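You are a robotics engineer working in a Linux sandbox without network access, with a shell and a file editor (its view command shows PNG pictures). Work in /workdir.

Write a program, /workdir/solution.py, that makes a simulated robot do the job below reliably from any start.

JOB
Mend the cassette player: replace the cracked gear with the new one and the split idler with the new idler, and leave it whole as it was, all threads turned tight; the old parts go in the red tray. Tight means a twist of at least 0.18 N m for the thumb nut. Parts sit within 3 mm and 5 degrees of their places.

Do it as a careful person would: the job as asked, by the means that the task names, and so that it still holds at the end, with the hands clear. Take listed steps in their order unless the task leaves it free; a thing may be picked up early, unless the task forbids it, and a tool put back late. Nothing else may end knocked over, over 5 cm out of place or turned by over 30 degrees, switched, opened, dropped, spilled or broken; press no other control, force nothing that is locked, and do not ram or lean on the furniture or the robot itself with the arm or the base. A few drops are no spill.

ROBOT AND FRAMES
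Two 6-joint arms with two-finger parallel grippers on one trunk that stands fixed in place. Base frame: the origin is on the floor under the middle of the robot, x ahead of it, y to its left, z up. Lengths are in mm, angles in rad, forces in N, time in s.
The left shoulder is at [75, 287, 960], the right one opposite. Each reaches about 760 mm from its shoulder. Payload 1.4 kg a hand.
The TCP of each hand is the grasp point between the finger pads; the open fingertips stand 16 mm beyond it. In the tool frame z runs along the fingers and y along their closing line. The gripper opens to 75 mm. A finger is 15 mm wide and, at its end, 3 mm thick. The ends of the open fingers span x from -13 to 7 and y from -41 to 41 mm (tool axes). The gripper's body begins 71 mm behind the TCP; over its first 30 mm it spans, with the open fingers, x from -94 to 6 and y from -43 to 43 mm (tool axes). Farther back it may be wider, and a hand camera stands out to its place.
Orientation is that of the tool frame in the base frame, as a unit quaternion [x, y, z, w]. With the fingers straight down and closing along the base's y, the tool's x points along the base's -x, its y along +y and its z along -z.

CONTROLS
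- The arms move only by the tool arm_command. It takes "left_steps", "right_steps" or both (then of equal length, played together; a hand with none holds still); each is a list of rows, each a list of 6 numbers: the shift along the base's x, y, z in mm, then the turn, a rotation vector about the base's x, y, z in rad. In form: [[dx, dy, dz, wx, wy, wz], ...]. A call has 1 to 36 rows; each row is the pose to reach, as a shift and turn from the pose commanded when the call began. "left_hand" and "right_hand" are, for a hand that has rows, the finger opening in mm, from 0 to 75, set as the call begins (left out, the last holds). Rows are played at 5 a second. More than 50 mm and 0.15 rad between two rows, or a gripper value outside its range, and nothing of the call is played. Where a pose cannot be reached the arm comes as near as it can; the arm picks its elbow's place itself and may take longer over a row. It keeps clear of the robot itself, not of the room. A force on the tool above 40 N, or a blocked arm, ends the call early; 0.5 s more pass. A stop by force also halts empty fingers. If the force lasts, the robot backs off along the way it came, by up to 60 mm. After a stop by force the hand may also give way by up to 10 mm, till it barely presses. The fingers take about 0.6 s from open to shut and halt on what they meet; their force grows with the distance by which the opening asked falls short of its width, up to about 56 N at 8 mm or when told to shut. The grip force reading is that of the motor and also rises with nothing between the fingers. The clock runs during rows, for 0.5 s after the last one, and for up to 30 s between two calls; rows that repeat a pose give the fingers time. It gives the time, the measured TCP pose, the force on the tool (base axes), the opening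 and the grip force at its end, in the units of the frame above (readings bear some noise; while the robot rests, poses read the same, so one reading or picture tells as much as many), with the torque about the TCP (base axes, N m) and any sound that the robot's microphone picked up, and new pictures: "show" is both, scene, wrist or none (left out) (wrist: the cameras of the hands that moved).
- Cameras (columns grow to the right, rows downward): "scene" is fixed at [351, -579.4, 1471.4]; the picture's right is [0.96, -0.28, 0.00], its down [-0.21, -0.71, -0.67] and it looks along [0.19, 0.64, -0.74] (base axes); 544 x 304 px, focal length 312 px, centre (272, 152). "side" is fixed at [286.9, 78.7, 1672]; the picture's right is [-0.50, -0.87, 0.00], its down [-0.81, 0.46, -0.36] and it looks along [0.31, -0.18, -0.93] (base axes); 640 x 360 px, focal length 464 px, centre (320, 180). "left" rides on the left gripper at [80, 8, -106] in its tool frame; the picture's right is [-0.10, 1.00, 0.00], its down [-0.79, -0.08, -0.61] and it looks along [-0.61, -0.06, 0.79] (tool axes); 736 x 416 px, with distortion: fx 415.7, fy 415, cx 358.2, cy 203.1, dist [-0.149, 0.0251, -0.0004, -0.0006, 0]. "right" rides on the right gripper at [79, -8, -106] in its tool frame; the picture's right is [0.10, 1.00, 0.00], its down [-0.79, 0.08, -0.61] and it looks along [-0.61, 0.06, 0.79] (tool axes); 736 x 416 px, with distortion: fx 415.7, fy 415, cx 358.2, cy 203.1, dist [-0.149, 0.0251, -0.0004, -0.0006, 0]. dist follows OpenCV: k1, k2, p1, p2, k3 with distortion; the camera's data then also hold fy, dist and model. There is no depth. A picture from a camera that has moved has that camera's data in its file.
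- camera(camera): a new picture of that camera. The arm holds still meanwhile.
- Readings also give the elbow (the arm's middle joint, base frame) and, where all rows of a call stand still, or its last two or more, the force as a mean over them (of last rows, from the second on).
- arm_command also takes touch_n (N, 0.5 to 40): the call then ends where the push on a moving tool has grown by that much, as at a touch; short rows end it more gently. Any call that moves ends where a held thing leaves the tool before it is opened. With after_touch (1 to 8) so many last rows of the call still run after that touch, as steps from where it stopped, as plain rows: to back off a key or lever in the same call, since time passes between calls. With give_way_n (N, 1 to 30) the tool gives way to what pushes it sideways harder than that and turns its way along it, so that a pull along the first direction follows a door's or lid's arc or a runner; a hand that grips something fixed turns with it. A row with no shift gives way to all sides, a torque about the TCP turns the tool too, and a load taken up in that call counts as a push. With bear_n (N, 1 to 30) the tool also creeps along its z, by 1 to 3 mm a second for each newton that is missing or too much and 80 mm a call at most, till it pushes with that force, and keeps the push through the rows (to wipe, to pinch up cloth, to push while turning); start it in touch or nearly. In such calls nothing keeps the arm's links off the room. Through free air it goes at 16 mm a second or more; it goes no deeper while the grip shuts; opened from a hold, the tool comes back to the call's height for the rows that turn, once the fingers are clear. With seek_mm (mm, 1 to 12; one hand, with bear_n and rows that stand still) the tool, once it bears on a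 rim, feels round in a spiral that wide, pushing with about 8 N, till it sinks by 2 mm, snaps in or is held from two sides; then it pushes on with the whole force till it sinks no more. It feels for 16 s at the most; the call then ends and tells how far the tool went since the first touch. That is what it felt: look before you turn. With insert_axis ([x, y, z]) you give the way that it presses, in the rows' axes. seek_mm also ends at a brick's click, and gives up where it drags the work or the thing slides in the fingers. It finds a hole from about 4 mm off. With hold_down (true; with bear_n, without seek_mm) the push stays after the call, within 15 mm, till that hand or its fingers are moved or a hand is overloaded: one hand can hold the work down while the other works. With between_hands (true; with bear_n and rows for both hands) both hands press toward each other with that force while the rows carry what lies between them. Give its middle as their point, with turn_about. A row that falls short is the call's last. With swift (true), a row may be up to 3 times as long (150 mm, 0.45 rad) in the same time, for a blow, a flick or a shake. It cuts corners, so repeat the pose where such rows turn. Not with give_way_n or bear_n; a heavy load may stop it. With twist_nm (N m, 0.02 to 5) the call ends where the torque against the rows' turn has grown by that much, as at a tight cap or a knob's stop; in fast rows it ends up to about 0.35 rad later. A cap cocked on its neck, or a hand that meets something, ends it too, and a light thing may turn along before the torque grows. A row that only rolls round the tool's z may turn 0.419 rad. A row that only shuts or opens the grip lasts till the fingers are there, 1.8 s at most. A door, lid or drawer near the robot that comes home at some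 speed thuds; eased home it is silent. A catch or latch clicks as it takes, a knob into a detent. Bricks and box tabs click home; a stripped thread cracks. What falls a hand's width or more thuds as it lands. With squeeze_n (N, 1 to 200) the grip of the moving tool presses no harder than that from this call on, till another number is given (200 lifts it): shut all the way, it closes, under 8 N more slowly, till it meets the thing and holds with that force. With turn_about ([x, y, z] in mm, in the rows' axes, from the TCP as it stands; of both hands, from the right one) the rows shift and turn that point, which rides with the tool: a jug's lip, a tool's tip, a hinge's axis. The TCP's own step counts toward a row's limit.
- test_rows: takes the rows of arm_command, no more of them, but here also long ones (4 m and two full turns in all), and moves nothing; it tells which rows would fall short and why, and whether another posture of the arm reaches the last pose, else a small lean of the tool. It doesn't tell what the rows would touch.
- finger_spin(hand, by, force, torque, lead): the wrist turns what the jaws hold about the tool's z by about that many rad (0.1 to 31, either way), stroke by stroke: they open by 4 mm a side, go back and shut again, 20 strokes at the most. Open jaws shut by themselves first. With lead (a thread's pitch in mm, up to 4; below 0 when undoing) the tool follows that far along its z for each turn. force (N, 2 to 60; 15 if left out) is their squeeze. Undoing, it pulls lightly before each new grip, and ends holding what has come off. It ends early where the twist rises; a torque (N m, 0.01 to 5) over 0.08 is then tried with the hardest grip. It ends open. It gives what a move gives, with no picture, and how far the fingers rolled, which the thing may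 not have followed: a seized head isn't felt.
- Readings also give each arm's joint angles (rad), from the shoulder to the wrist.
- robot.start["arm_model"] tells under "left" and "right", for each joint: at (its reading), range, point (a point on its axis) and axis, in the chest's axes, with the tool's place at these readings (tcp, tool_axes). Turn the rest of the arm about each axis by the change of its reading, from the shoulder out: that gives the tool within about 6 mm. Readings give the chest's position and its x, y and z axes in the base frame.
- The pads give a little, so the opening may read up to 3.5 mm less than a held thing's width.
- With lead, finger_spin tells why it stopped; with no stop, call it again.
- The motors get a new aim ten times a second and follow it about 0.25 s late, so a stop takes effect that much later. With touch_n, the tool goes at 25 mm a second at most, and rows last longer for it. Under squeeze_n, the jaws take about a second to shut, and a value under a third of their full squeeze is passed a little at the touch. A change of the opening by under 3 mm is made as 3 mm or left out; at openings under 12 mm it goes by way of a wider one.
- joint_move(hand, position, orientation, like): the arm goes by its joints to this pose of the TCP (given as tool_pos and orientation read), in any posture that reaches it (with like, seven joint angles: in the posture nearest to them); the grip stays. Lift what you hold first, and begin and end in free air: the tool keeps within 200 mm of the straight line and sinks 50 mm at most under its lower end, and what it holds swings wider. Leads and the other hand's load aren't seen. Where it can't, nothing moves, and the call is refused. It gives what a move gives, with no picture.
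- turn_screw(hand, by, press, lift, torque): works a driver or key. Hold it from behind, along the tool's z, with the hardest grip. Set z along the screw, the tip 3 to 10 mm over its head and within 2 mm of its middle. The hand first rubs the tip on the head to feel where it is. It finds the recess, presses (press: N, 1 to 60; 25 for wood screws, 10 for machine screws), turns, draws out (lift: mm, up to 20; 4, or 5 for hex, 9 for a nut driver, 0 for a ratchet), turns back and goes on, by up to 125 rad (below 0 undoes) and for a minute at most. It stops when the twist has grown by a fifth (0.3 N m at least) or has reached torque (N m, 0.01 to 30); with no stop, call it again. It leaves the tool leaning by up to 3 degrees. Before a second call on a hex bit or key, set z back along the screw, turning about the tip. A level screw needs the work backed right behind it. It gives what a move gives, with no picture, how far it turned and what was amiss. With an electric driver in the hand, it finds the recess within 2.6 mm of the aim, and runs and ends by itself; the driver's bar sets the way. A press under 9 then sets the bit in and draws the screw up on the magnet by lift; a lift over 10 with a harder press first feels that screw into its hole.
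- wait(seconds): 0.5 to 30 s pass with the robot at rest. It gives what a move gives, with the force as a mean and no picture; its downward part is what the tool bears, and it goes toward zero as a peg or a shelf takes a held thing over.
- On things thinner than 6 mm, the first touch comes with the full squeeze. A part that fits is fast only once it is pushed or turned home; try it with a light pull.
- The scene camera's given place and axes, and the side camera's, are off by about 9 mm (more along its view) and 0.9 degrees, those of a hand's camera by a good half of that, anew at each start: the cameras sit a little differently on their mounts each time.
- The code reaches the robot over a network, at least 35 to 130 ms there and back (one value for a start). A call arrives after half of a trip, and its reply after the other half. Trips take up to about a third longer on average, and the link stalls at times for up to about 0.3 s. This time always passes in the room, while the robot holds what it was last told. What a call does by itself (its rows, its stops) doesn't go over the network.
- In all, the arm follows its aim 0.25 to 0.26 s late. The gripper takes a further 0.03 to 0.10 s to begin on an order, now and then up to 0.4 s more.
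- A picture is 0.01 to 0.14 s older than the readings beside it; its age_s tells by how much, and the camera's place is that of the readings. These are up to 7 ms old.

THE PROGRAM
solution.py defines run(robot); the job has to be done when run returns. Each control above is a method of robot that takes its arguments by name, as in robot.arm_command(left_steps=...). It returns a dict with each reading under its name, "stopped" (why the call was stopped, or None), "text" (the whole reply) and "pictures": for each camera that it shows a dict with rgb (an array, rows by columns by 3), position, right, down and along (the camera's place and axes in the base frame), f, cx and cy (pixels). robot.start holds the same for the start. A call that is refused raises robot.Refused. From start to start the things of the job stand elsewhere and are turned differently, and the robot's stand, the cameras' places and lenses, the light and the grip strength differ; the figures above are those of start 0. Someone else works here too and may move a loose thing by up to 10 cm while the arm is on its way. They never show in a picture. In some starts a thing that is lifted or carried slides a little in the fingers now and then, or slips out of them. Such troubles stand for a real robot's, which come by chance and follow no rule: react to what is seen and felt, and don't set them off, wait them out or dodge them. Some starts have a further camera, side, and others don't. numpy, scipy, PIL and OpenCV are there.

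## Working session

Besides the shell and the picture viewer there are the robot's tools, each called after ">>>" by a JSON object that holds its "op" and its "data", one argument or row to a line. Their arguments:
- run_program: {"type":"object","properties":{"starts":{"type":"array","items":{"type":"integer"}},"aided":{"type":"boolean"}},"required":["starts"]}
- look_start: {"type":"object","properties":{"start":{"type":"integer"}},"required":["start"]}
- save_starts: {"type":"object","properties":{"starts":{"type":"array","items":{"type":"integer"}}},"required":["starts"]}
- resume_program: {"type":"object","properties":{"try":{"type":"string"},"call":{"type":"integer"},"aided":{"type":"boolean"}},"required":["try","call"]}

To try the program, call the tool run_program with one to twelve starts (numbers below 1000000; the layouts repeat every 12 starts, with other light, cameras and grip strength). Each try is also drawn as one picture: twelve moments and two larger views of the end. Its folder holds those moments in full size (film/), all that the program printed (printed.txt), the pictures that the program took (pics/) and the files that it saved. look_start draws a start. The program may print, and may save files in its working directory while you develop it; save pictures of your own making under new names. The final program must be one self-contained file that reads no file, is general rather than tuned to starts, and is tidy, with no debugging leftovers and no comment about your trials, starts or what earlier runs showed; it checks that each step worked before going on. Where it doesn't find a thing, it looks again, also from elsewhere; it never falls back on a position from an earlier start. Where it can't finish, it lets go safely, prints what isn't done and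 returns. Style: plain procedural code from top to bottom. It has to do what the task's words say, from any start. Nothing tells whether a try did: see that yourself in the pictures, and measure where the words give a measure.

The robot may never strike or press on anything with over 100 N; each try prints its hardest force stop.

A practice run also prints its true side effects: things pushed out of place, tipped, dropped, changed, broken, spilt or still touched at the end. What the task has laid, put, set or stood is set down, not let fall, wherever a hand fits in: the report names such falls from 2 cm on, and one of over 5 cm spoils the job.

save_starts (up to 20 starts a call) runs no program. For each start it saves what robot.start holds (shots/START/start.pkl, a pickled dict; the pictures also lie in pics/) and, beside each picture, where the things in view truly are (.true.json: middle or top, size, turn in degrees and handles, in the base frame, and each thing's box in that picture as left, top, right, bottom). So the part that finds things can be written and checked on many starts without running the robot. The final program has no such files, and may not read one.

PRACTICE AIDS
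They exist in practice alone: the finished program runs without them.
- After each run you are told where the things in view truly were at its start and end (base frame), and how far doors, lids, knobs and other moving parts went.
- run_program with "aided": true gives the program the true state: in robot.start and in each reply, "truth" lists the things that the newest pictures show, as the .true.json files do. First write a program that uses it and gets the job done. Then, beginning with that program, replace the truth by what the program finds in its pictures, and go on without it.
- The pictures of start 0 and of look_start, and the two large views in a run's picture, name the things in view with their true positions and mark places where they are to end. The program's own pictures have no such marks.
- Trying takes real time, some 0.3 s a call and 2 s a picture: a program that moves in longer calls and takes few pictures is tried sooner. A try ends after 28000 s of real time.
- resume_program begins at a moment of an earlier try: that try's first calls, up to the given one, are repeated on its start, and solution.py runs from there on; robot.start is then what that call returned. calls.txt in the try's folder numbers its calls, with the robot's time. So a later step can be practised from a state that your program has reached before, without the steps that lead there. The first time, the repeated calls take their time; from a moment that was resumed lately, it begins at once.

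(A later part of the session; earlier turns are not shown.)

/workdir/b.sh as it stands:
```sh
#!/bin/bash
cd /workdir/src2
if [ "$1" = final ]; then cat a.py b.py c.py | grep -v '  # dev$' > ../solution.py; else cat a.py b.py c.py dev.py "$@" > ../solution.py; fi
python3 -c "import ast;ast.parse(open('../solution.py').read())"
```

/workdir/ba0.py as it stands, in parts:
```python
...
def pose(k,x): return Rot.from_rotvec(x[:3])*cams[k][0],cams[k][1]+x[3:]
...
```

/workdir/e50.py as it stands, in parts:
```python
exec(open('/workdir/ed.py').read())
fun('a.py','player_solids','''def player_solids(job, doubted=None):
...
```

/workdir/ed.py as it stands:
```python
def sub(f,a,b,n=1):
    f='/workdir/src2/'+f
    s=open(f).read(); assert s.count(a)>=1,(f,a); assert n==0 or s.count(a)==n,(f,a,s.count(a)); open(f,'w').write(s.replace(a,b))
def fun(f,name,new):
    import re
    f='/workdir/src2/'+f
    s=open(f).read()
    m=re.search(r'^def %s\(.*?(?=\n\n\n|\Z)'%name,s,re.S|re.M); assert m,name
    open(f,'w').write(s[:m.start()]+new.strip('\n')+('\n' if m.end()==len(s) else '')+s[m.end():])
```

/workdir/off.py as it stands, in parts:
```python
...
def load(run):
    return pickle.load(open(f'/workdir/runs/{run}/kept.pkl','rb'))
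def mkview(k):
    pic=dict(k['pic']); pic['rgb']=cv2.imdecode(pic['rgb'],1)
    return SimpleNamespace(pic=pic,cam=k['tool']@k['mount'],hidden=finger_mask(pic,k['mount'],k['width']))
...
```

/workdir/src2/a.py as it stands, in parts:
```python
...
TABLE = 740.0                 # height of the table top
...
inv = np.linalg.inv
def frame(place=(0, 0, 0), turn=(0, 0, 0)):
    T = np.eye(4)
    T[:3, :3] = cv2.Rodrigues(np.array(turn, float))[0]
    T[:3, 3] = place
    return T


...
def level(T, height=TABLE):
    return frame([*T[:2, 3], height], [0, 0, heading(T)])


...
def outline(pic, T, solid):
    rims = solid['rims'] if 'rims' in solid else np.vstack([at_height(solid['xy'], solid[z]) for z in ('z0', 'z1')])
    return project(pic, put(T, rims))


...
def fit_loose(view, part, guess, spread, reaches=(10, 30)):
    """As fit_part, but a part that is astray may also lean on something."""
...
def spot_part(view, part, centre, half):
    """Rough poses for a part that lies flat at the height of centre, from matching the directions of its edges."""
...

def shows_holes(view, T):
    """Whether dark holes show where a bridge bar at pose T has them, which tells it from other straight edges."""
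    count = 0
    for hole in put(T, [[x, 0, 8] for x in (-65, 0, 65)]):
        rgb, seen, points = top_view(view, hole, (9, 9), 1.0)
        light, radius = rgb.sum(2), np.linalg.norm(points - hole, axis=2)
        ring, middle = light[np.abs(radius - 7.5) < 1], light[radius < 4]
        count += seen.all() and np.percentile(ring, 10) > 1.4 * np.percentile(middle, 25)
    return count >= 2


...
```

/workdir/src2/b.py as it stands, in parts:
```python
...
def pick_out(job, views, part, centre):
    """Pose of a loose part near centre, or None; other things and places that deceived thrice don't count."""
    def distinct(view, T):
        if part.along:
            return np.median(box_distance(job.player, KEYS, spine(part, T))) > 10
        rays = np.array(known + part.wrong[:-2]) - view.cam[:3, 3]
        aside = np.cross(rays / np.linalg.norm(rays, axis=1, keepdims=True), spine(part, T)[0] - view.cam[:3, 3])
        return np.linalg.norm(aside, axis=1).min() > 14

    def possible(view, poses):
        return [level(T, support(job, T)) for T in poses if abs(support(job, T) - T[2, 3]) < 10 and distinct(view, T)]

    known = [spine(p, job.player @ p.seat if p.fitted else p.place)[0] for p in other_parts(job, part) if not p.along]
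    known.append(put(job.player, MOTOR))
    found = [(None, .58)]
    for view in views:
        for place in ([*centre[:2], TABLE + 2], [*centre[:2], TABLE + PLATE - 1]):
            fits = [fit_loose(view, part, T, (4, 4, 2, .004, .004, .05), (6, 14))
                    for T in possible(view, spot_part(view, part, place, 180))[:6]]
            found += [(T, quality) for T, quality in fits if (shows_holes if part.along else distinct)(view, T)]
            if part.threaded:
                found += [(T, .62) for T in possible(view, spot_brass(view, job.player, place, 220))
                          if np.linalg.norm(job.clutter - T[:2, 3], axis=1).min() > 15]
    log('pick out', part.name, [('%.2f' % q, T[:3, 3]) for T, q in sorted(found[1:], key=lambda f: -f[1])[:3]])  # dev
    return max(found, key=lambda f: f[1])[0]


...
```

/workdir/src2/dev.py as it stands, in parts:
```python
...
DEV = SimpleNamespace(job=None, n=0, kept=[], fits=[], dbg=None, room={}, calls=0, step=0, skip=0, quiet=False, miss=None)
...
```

```bash
cd /workdir; for d in runs/050_start*; do echo "$(basename $d): $(grep -h ' mat \|RESULT' $d/log.txt | cut -d' ' -f4- | tr '\n' ' ' | cut -c1-170) | $(grep -h 'pick out' $d/log.txt | head -2 | sed "s/array//g" | cut -d'[' -f2 | cut -c1-8 | tr '\n' ' ') | surv $(grep -h 'survey\|find player' $d/log.txt | awk '{print $NF}' | cut -d/ -f1 | sort -n | head -2 | tr '\n' ' ') tray $(grep -c ' tray ' $d/log.txt)"; done; grep -v "survey" runs/050_start213/log.txt | cut -c1-200 | head -60
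```

```text
050_start103: #14 mat [5112, 4701, 223] [413.1 397. ] [476.4  43.4] #46 RESULT edge 281 turn 2.1 move [-70. -40.  -0.]  | ('0.85', ('0.85',  | surv 0.71 0.72  tray 2
050_start205: #14 mat [8997, 2269] [414.9 409.2] [506.5 -67.9] #38 RESULT edge 303 turn -0.5 move [-100.    0.   -0.]  | ('0.86', ('0.78',  | surv 0.69 0.70  tray 2
050_start206: #14 mat [12046] [415.3 398.4] [555.4  13.7] #45 RESULT edge 357 turn 2.7 move [-30. -30.  -0.]  | ('0.85', ('0.85',  | surv 0.71 0.72  tray 2
050_start207: #14 mat [9232, 587] [420.2 399. ] [385.6 -16.5] #41 RESULT edge 188 turn -0.5 move [-50.    0.   17.2]  | ('0.79', ('0.84',  | surv 0.70 0.72  tray 2
050_start208: #14 mat [9841, 320] [414. 393.] [598.5 -57. ] #46 RESULT edge 405 turn 0.0 move [-20. -10.  -0.]  | ('0.87', ('0.78',  | surv 0.69 0.72  tray 2
050_start209: #14 mat [10884] [416.  395.4] [540.  -56.2] #39 RESULT edge 339 turn 3.7 move [-40. -10.  -0.]  | ('0.82', ('0.81',  | surv 0.72 0.72  tray 2
050_start210: #14 mat [11816] [414.8 397.1] [536.5  84.3] #43 RESULT edge 341 turn 1.1 move [-140.   -70.   -34.4]  | ('0.84', ('0.79',  | surv 0.70 0.73  tray 2
050_start211: #14 mat [11568] [413.9 397.9] [479.6  43. ] #47 RESULT edge 283 turn 1.9 move [-70. -40.  -0.]  | ('0.84', ('0.86',  | surv 0.74 0.74  tray 2
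050_start212: #14 mat [9913, 1115] [414.9 395.8] [433.7  92.1] #46 RESULT edge 235 turn -1.3 move [-130.  -20.   -0.]  | ('0.82', ('0.81',  | surv 0.67 0.69  tray 2
050_start213: #14 mat [11360] [415. 396.] [578.4 -85.3]  | ('0.85', ('0.38',  | surv 0.74 0.75  tray 4
050_start214: #14 mat [10311, 316] [415.8 397.3] [530.1 -63.2] #43 RESULT edge 336 turn -3.0 move [-20.   0.  -0.]  | ('0.80', ('0.84',  | surv 0.71 0.72  tray 2
050_start215: #14 mat [10925] [412.  395.5] [494.4 -47.2] #43 RESULT edge 296 turn 1.5 move [0. 0. 0.]  | ('0.83', ('0.84',  | surv 0.69 0.70  tray 2
   0 #0 mount 0.70
   0 #0 mount 0.72
   0 #0 === step 0 prepare None call 0
   5 #1 find player 0.82
  24 #7 fix [1.6 1.1 2.  1.7 1.1 1.9 1.6] [ 1.3  1.9 -0.9 -3.7 -1.1  1.5] [  1.9 -34.1  -2.9] [ 0.  -1.6  0.3]
  43 #8 find player 0.75
  61 #14 fix [1.  1.3 1.7 1.3 1.9 1.9 1.4] [-0.9  0.5  0.3  1.8  0.9 -1.7] [ -0.2 -15.1  -4.2] [ 0.8 -0.6  0.2]
  75 #14 tray red 1.0 [ 568.5 -351. ] [136.1 120.8]
  75 #14 tray red 1.0 [441. -66.] [18. 18.]
  75 #14 tray red 1.4 [ 590.8 -340.3] [166.7 143.6]
  75 #14 tray blue 1.0 [556.5 172.5] [237. 171.]
  75 #14 mat [11360] [415. 396.] [578.4 -85.3]
  75 #15    see new gear 0.85 0.70 0.84 0.69 [-0.5  2.4  0.4 -0.  -0.  -0. ]
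  75 #16    see new gear 0.42 0.30 0.42 0.31 [ 1.7  1.3 -0.4  0.   0.  -0. ]
  75 #17    see new gear 0.30 0.21 0.31 0.21 [ 1.1  0.8  0.5 -0.  -0.  -0. ]
  75 #18    see new gear 0.30 0.21 0.31 0.20 [ 2.2  0.2 -0.1 -0.   0.   0. ]
  75 #19    see new gear 0.20 0.05 0.24 0.10 [ 4.7  0.7  0.7 -0.   0.  -0. ]
  75 #20    see new gear 0.31 0.16 0.30 0.13 [-1.   0.2 -0.1  0.  -0.  -0. ]
  75 #21    see new gear 0.82 0.67 0.82 0.67 [-2.   1.6  0.3  0.  -0.  -0. ]
  75 #22    see new gear 0.45 0.34 0.45 0.35 [ 2.   1.8 -0.9  0.   0.   0. ]
  75 #23    see new gear 0.34 0.20 0.34 0.19 [-0.9 -0.3 -0.1  0.   0.  -0. ]
  75 #24    see new gear 0.27 0.16 0.41 0.29 [-0.3  5.3 -0.5  0.   0.   0. ]
  75 #25    see new gear 0.46 0.34 0.46 0.34 [ 1.1 -1.4  0.7  0.  -0.   0. ]
  75 #26    see new gear 0.40 0.24 0.40 0.25 [ 0.8 -0.   0.5 -0.  -0.  -0. ]
  75 #27    see new gear 0.40 0.26 0.51 0.28 [ 2.3 -4.8  1.3  0.  -0.  -0. ]
  75 #28    see new gear 0.42 0.26 0.41 0.29 [-0.9  3.3 -1.3  0.   0.   0. ]
  75 #29    see new gear 0.85 0.70 0.85 0.70 [-1.9 -0.1 -0.3 -0.   0.   0. ]
  75 #30    see new gear 0.25 0.13 0.28 0.13 [ 1.2  2.3  0.1 -0.   0.   0. ]
  75 #31    see new gear 0.19 0.04 0.19 0.08 [0.7 0.1 0.2 0.  0.  0. ]
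  75 #32    see new gear 0.85 0.70 0.85 0.70 [-1.3  1.8 -0.2  0.   0.  -0. ]
  75 #33    see new gear 0.85 0.70 0.85 0.70 [ 0.4  0.8 -0.1  0.  -0.   0. ]
  75 #34    see new gear 0.84 0.69 0.85 0.70 [-0.6 -8.8  1.4  0.   0.   0. ]
  75 #35    see new gear 0.27 0.12 0.30 0.13 [ 0.9  2.7  0.  -0.   0.  -0. ]
  75 #36    see new gear 0.27 0.16 0.29 0.18 [ 1.8 -1.8  0.3 -0.  -0.   0. ]
  75 #37    see new gear 0.49 0.35 0.51 0.36 [ 1.2  1.8 -0.1 -0.  -0.  -0. ]
  75 #37 pick out new gear [('0.85', array([511.9, 228.8, 743.9])), ('0.85', array([492.9, 156.2, 745.4])), ('0.85', array([493.7, 154.8, 743.8]))]
  75 #38    see new idler 0.18 0.12 0.18 0.13 [-0.  -4.2  0.5  0.  -0.  -0. ]
  75 #39    see new idler 0.16 0.09 0.14 0.09 [ 0.3 -2.8  0.4  0.   0.  -0. ]
  75 #40    see new idler 0.19 0.14 0.18 0.14 [-1.8  4.8 -0.5 -0.  -0.  -0. ]
  75 #41    see new idler 0.18 0.13 0.18 0.12 [-0.2 -3.5  0.7 -0.  -0.  -0. ]
  75 #42    see new idler 0.24 0.16 0.23 0.12 [-3.4  7.1 -1.2 -0.  -0.  -0. ]
  75 #43    see new idler 0.10 0.07 0.13 0.09 [ 0.6  7.3 -0.7 -0.   0.  -0. ]
  75 #44    see new idler 0.21 0.38 0.29 0.38 [ 5.2  2.   0.5  0.   0.  -0. ]
  75 #45    see new idler 0.21 0.10 0.23 0.11 [ 0.3  4.2 -0.  -0.  -0.  -0. ]
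  75 #46    see new idler 0.19 0.19 0.20 0.18 [-0.6  7.9 -1.2 -0.  -0.  -0. ]
  75 #47    see new idler 0.19 0.15 0.18 0.14 [-1.3 -1.9  0.4 -0.  -0.  -0. ]
  75 #48    see new idler 0.11 0.12 0.13 0.13 [ 3.2  6.5 -0.7 -0.   0.  -0. ]
  75 #48 pick out new idler [('0.38', array([560.2,  -1. , 772.5])), ('0.24', array([487.1, 166.1, 742.8])), ('0.23', array([501.3, 158.7, 744. ]))]
  82 #49    see new idler 0.15 0.04 0.21 0.06 [ 1.9  7.9  0.6  0.   0.  -0. ]
  82 #50    see new idler 0.19 0.07 0.25 0.17 [ 2.3 10.  -1.3 15.3  1.4 -0.1]
  82 #51    see new idler 0.15 0.08 0.15 0.08 [-2.1 -2.5  0.2  0.  -0.  -0. ]
  82 #52    see new idler 0.17 0.10 0.15 0.09 [-4.6 -0.7  4.4  0.7  0.1  0. ]
  82 #53    see new idler 0.14 0.07 0.16 0.08 [-2.1  5.5 -0.7 -0.   0.   0. ]
  82 #54    see new idler 0.15 0.10 0.17 0.13 [-1.7  4.7 -2.4 -8.6 -0.2 -0. ]
  82 #54 pick out new idler [('0.21', array([490.9, 162.4, 744.6])), ('0.16', array([498.9, 158.5, 743.3])), ('0.15', array([491.4, 140. , 744.2]))]
  85 #55    see new idler 0.15 0.03 0.14 0.05 [-2.3 -3.7 -0.1  0.   0.  -0. ]
  85 #56    see new idler 0.16 0.05 0.22 0.06 [ -1.9  -8.5  -1.4 -18.7   6.5  -0. ]
  85 #57    see new idler 0.16 0.06 0.14 0.08 [ 1.4  1.9  0.2 -0.   0.  -0. ]
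  85 #58    see new idler 0.17 0.12 0.19 0.13 [-4.4  4.   1.5 -9.4 -8.4  0. ]
  85 #59    see new idler 0.16 0.08 0.16 0.09 [ 2.7  3.6  0.7  0.   0.  -0. ]
```

```bash
cd /workdir; python3 - <<'E'
import cv2,numpy as np
ims=[cv2.imread('runs/050_start213/d%03d.jpg'%n) for n in (15,29,32,34)]
cv2.imwrite('/tmp/v.png',np.vstack([np.hstack(ims[:2]),np.hstack(ims[2:])]))
E
```

```text
(no output)
```

View /tmp/v.png

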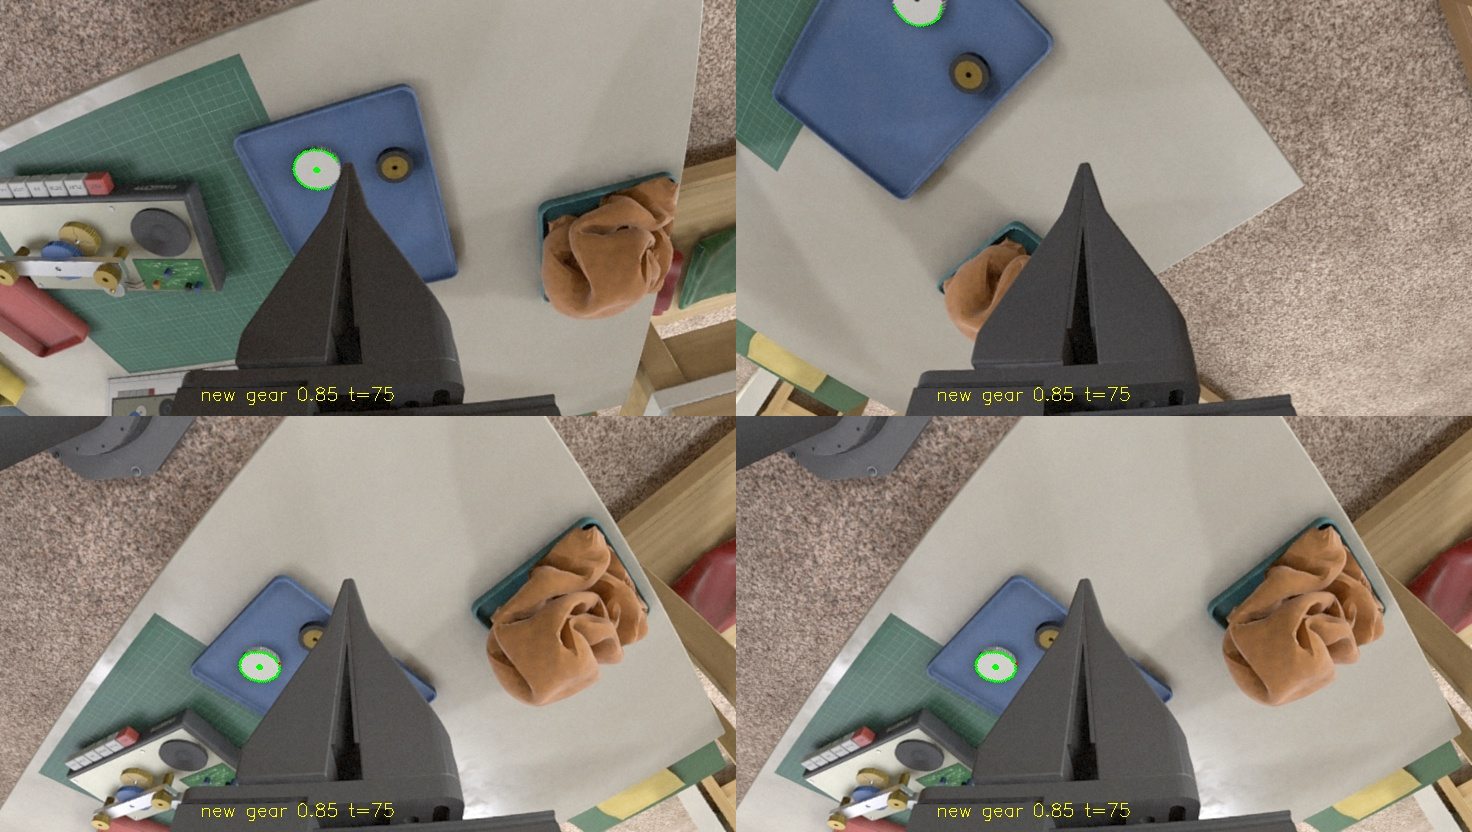

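```bash
cd /workdir; cat > t213.py <<'E'
exec(open('/workdir/off.py').read())
DEV.best=lambda name: DEV.fits.clear()
kept=load('050_start213')
job,*_=pickle.load(open('runs/050_start213/ck0.pkl','rb'))
for i,k in enumerate(kept[:24]):
    if i<17: continue
    v=mkview(k)
    print(i,k['side'],'t %.1f'%k['t'],'age',k['pic'].get('age_s'),'tool',k['tool'][:3,3],'cam',v.cam[:3,3],'given',np.array(k['pic']['position']), v.cam[:3,2]*100, np.array(k['pic']['along'])*100)
    for part in job.new:
        r=[fit_loose(v,part,level(T,744),(4,4,2,.004,.004,.05),(6,14)) for T in spot_part(v,part,[556,172,742],180)[:6]]
        print('    ',part.name,[(T[:3,3],'%.2f'%q) for T,q in sorted(r,key=lambda f:-f[1])[:2]])
E
python3 t213.py; sed -n 15,26p runs/050_start213/calls.txt | tr '\n' ';'; echo; sed -n 36,47p runs/050_start213/calls.txt | tr '\n' ';'
```

```text
17 left t 61.1 age 0.03 tool [494.5 -82.  870.5] cam [520.6   7.6 973.7] given [524.8  24.3 972.1] [-17.4 -65.6 -73.4] [-17.1 -70.2 -69.1]
     new gear []
     new idler []
18 left t 65.9 age 0.05 tool [386.5 219.  970.9] cam [ 308.   243.4 1083.2] given [ 326.6  261.8 1075.1] [ 57.  -15.7 -80.7] [ 59.7 -18.4 -78.1]
     new gear [(array([493. , 152.4, 744.4]), '0.84'), (array([510.4, 226.2, 743.3]), '0.42')]
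     new idler [(array([511.2, 222.9, 743.5]), '0.81'), (array([667. , 242.2, 745.2]), '0.26')]
19 left t 68.2 age 0.02 tool [380.7 324.4 974.6] cam [ 298.3  323.7 1086.7] given [ 320.5  344.1 1077.8] [ 59.2   2.5 -80.5] [ 62.2   1.  -78.3]
     new gear [(array([493. , 153.1, 744.4]), '0.82'), (array([693.6, 120.2, 743.7]), '0.46')]
     new idler [(array([511.6, 222.5, 743. ]), '0.83'), (array([492.3, 166.7, 742.7]), '0.21')]
20 left t 71.0 age 0.032 tool [405.6 277.  976.8] cam [ 345.2  222.7 1089.9] given [ 368.   247.6 1085.2] [ 41.9  40.4 -81.3] [ 44.8  38.6 -80.7]
     new gear [(array([494.5, 151.5, 743.8]), '0.85'), (array([512.2, 221.7, 745.3]), '0.51')]
     new idler [(array([512.3, 221.4, 743.4]), '0.80'), (array([511.8, 221.4, 744.4]), '0.80')]
21 left t 74.9 age 0.037 tool [400.6 372.3 978.8] cam [ 340.9  425.2 1092.8] given [ 359.3  443.8 1082.3] [ 44.3 -36.6 -81.8] [ 47.6 -38.3 -79.1]
     new gear [(array([511.9, 228.7, 743.8]), '0.85'), (array([493.6, 155. , 743.9]), '0.85')]
     new idler [(array([511. , 224.7, 744.4]), '0.86'), (array([497.3, 163.4, 743.1]), '0.19')]
22 left t 81.5 age 0.032 tool [474.6 194.9 932.7] cam [ 387.3  222.5 1037.5] given [ 405.3  237.8 1030.6] [ 63.3 -17.9 -75.3] [ 65.8 -20.7 -72.4]
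     new gear [(array([493.5, 150.2, 745.6]), '0.80'), (array([493.7, 150.1, 745.2]), '0.80')]
     new idler [(array([511.6, 220.3, 744.1]), '0.77'), (array([511.6, 220.3, 744.2]), '0.77')]
23 left t 84.7 age 0.049 tool [479.1 145.9 930.5] cam [ 399.8  111.4 1039.5] given [ 420.2  131.4 1038. ] [ 55.9  26.4 -78.6] [ 58.2  23.5 -77.8]
     new gear [(array([494.5, 150.5, 746. ]), '0.82'), (array([512.3, 221.6, 745.4]), '0.51')]
     new idler [(array([511.9, 221.2, 745.4]), '0.75'), (array([512.2, 221.5, 744.5]), '0.75')]
15 23.7 s arm_command;16 26.5 s arm_command;17 27.5 s arm_command;18 28.6 s arm_command;19 29.6 s arm_command;20 31.4 s arm_command;21 32.3 s arm_command;22 35.3 s arm_command;23 36.2 s arm_command;24 38.0 s arm_command;25 41.7 s arm_command;26 42.6 s arm_command;
36 58.4 s arm_command;37 60.2 s arm_command;38 61.1 s arm_command;39 65.0 s arm_command;40 65.9 s arm_command;41 67.3 s arm_command;42 68.2 s arm_command;43 70.0 s arm_command;44 71.0 s arm_command;45 74.0 s arm_command;46 74.9 s arm_command;47 80.5 s arm_command;
```

```bash
cd /workdir; python3 - <<'E'
import cv2,numpy as np
im=cv2.imread('runs/050_start213/d033.jpg')
cv2.imwrite('/tmp/v.png',cv2.resize(im[170:290,220:400],None,fx=6,fy=6,interpolation=cv2.INTER_CUBIC))
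E
```

```text
(no output)
```

View /tmp/v.png

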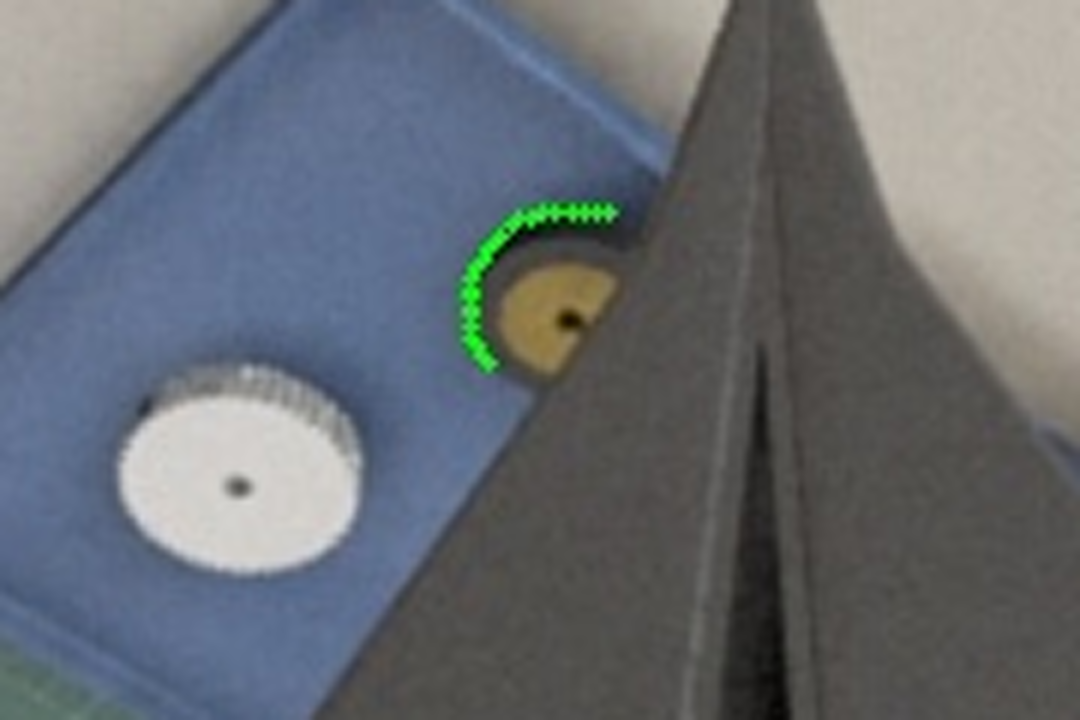

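```bash
cd /workdir; cat > e51.py <<'E'
exec(open('/workdir/ed.py').read())
sub('a.py','''def shows_holes(view, T):''','''def in_sight(view, part, T):
    """Share of the outline of a part at pose T that is in the picture and not hidden."""
    pixels = outline(view.pic, inv(view.cam) @ T, part.solids[0]).astype(np.float32)
    return cv2.remap((~view.hidden).astype(np.uint8), pixels[None], None, cv2.INTER_NEAREST).mean()


def shows_holes(view, T):''',1)
sub('b.py','''            found += [(T, quality) for T, quality in fits if (shows_holes if part.along else distinct)(view, T)]
''','''            found += [(T, quality * min(1, in_sight(view, part, T) + .15)) for T, quality in fits
                      if (shows_holes if part.along else distinct)(view, T)]
''',1)
sub('b.py','''    """Pose of a loose part near centre, or None; other things and places that deceived thrice don't count."""''','''    """Pose of a loose part near centre, or None.

    Other things and places that deceived thrice don't count, and what is partly hidden counts less.
    """''',1)
E
python3 e51.py; ./b.sh
cat > tprep.py <<'E'
import sys,glob
exec(open('/workdir/off.py').read())
DEV.best=lambda name: DEV.fits.clear()
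for d in sys.argv[1:]:
    kept=load(d)
    import os
    job,*_=pickle.load(open(f'runs/{d}/ck1.pkl' if os.path.exists(f'runs/{d}/ck1.pkl') else 'runs/050_start214/ck1.pkl','rb'))
    if d=='050_start213':
        job.player=kept[18]['player']; job.trays['blue'].pose=frame([556.5,172.5,TABLE]); job.trays['red'].pose=frame([590,-340,TABLE])
    old=[p.place for p in job.new]
    views=[mkview(k) for k in kept[18:22]]
    for p in job.new: p.place=None
    res=[]
    def log(*a): res.append([x[0] for x in a[2]])
    for p in job.new: p.place=pick_out(job,views,p,job.trays['blue'].pose[:3,3])
    print(d,[p.place[:2,3] for p in job.new],'%.1f %.1f'%tuple(np.linalg.norm(p.place[:2,3]-o[:2,3]) for p,o in zip(job.new,old)),res)
E
python3 tprep.py $(ls runs | grep ^050_)
```

```text
050_start103 [array([386.4, 277.1]), array([466.5, 299.6])] 0.0 0.0 [['0.85', '0.85', '0.84'], ['0.85', '0.85', '0.85']]
050_start205 [array([421.6, 162.4]), array([546.6, 236.5])] 0.0 0.0 [['0.86', '0.86', '0.84'], ['0.78', '0.78', '0.78']]
050_start206 [array([461.1, 245.4]), array([572.5, 295.7])] 0.0 0.0 [['0.85', '0.85', '0.84'], ['0.85', '0.85', '0.85']]
050_start207 [array([286.9, 211.3]), array([399.1, 222.6])] 0.0 0.0 [['0.79', '0.79', '0.48'], ['0.84', '0.83', '0.83']]
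050_start208 [array([500.1, 169.7]), array([545.8, 248.7])] 1.4 0.0 [['0.86', '0.86', '0.84'], ['0.78', '0.78', '0.77']]
050_start209 [array([396.7, 177.3]), array([457.5, 136.2])] 0.0 0.0 [['0.82', '0.81', '0.80'], ['0.81', '0.78', '0.77']]
050_start210 [array([449.8, 318.6]), array([460.2, 388.9])] 0.0 0.0 [['0.84', '0.84', '0.83'], ['0.79', '0.78', '0.78']]
050_start211 [array([390.2, 278.5]), array([470.7, 302.5])] 0.0 1.4 [['0.84', '0.84', '0.83'], ['0.85', '0.85', '0.85']]
050_start212 [array([356.7, 327. ]), array([394.5, 396.5])] 0.0 3.0 [['0.82', '0.80', '0.80'], ['0.78', '0.78', '0.76']]
050_start213 [array([492.9, 156.2]), array([511.5, 222.5])] 40.4 75.6 [['0.85', '0.85', '0.82'], ['0.83', '0.81', '0.81']]
050_start214 [array([453.9, 166.6]), array([554.9, 160.7])] 0.0 0.0 [['0.80', '0.80', '0.80'], ['0.84', '0.83', '0.83']]
050_start215 [array([403.5, 183.2]), array([521.9, 215.4])] 0.0 0.0 [['0.83', '0.83', '0.83'], ['0.84', '0.84', '0.84']]
```

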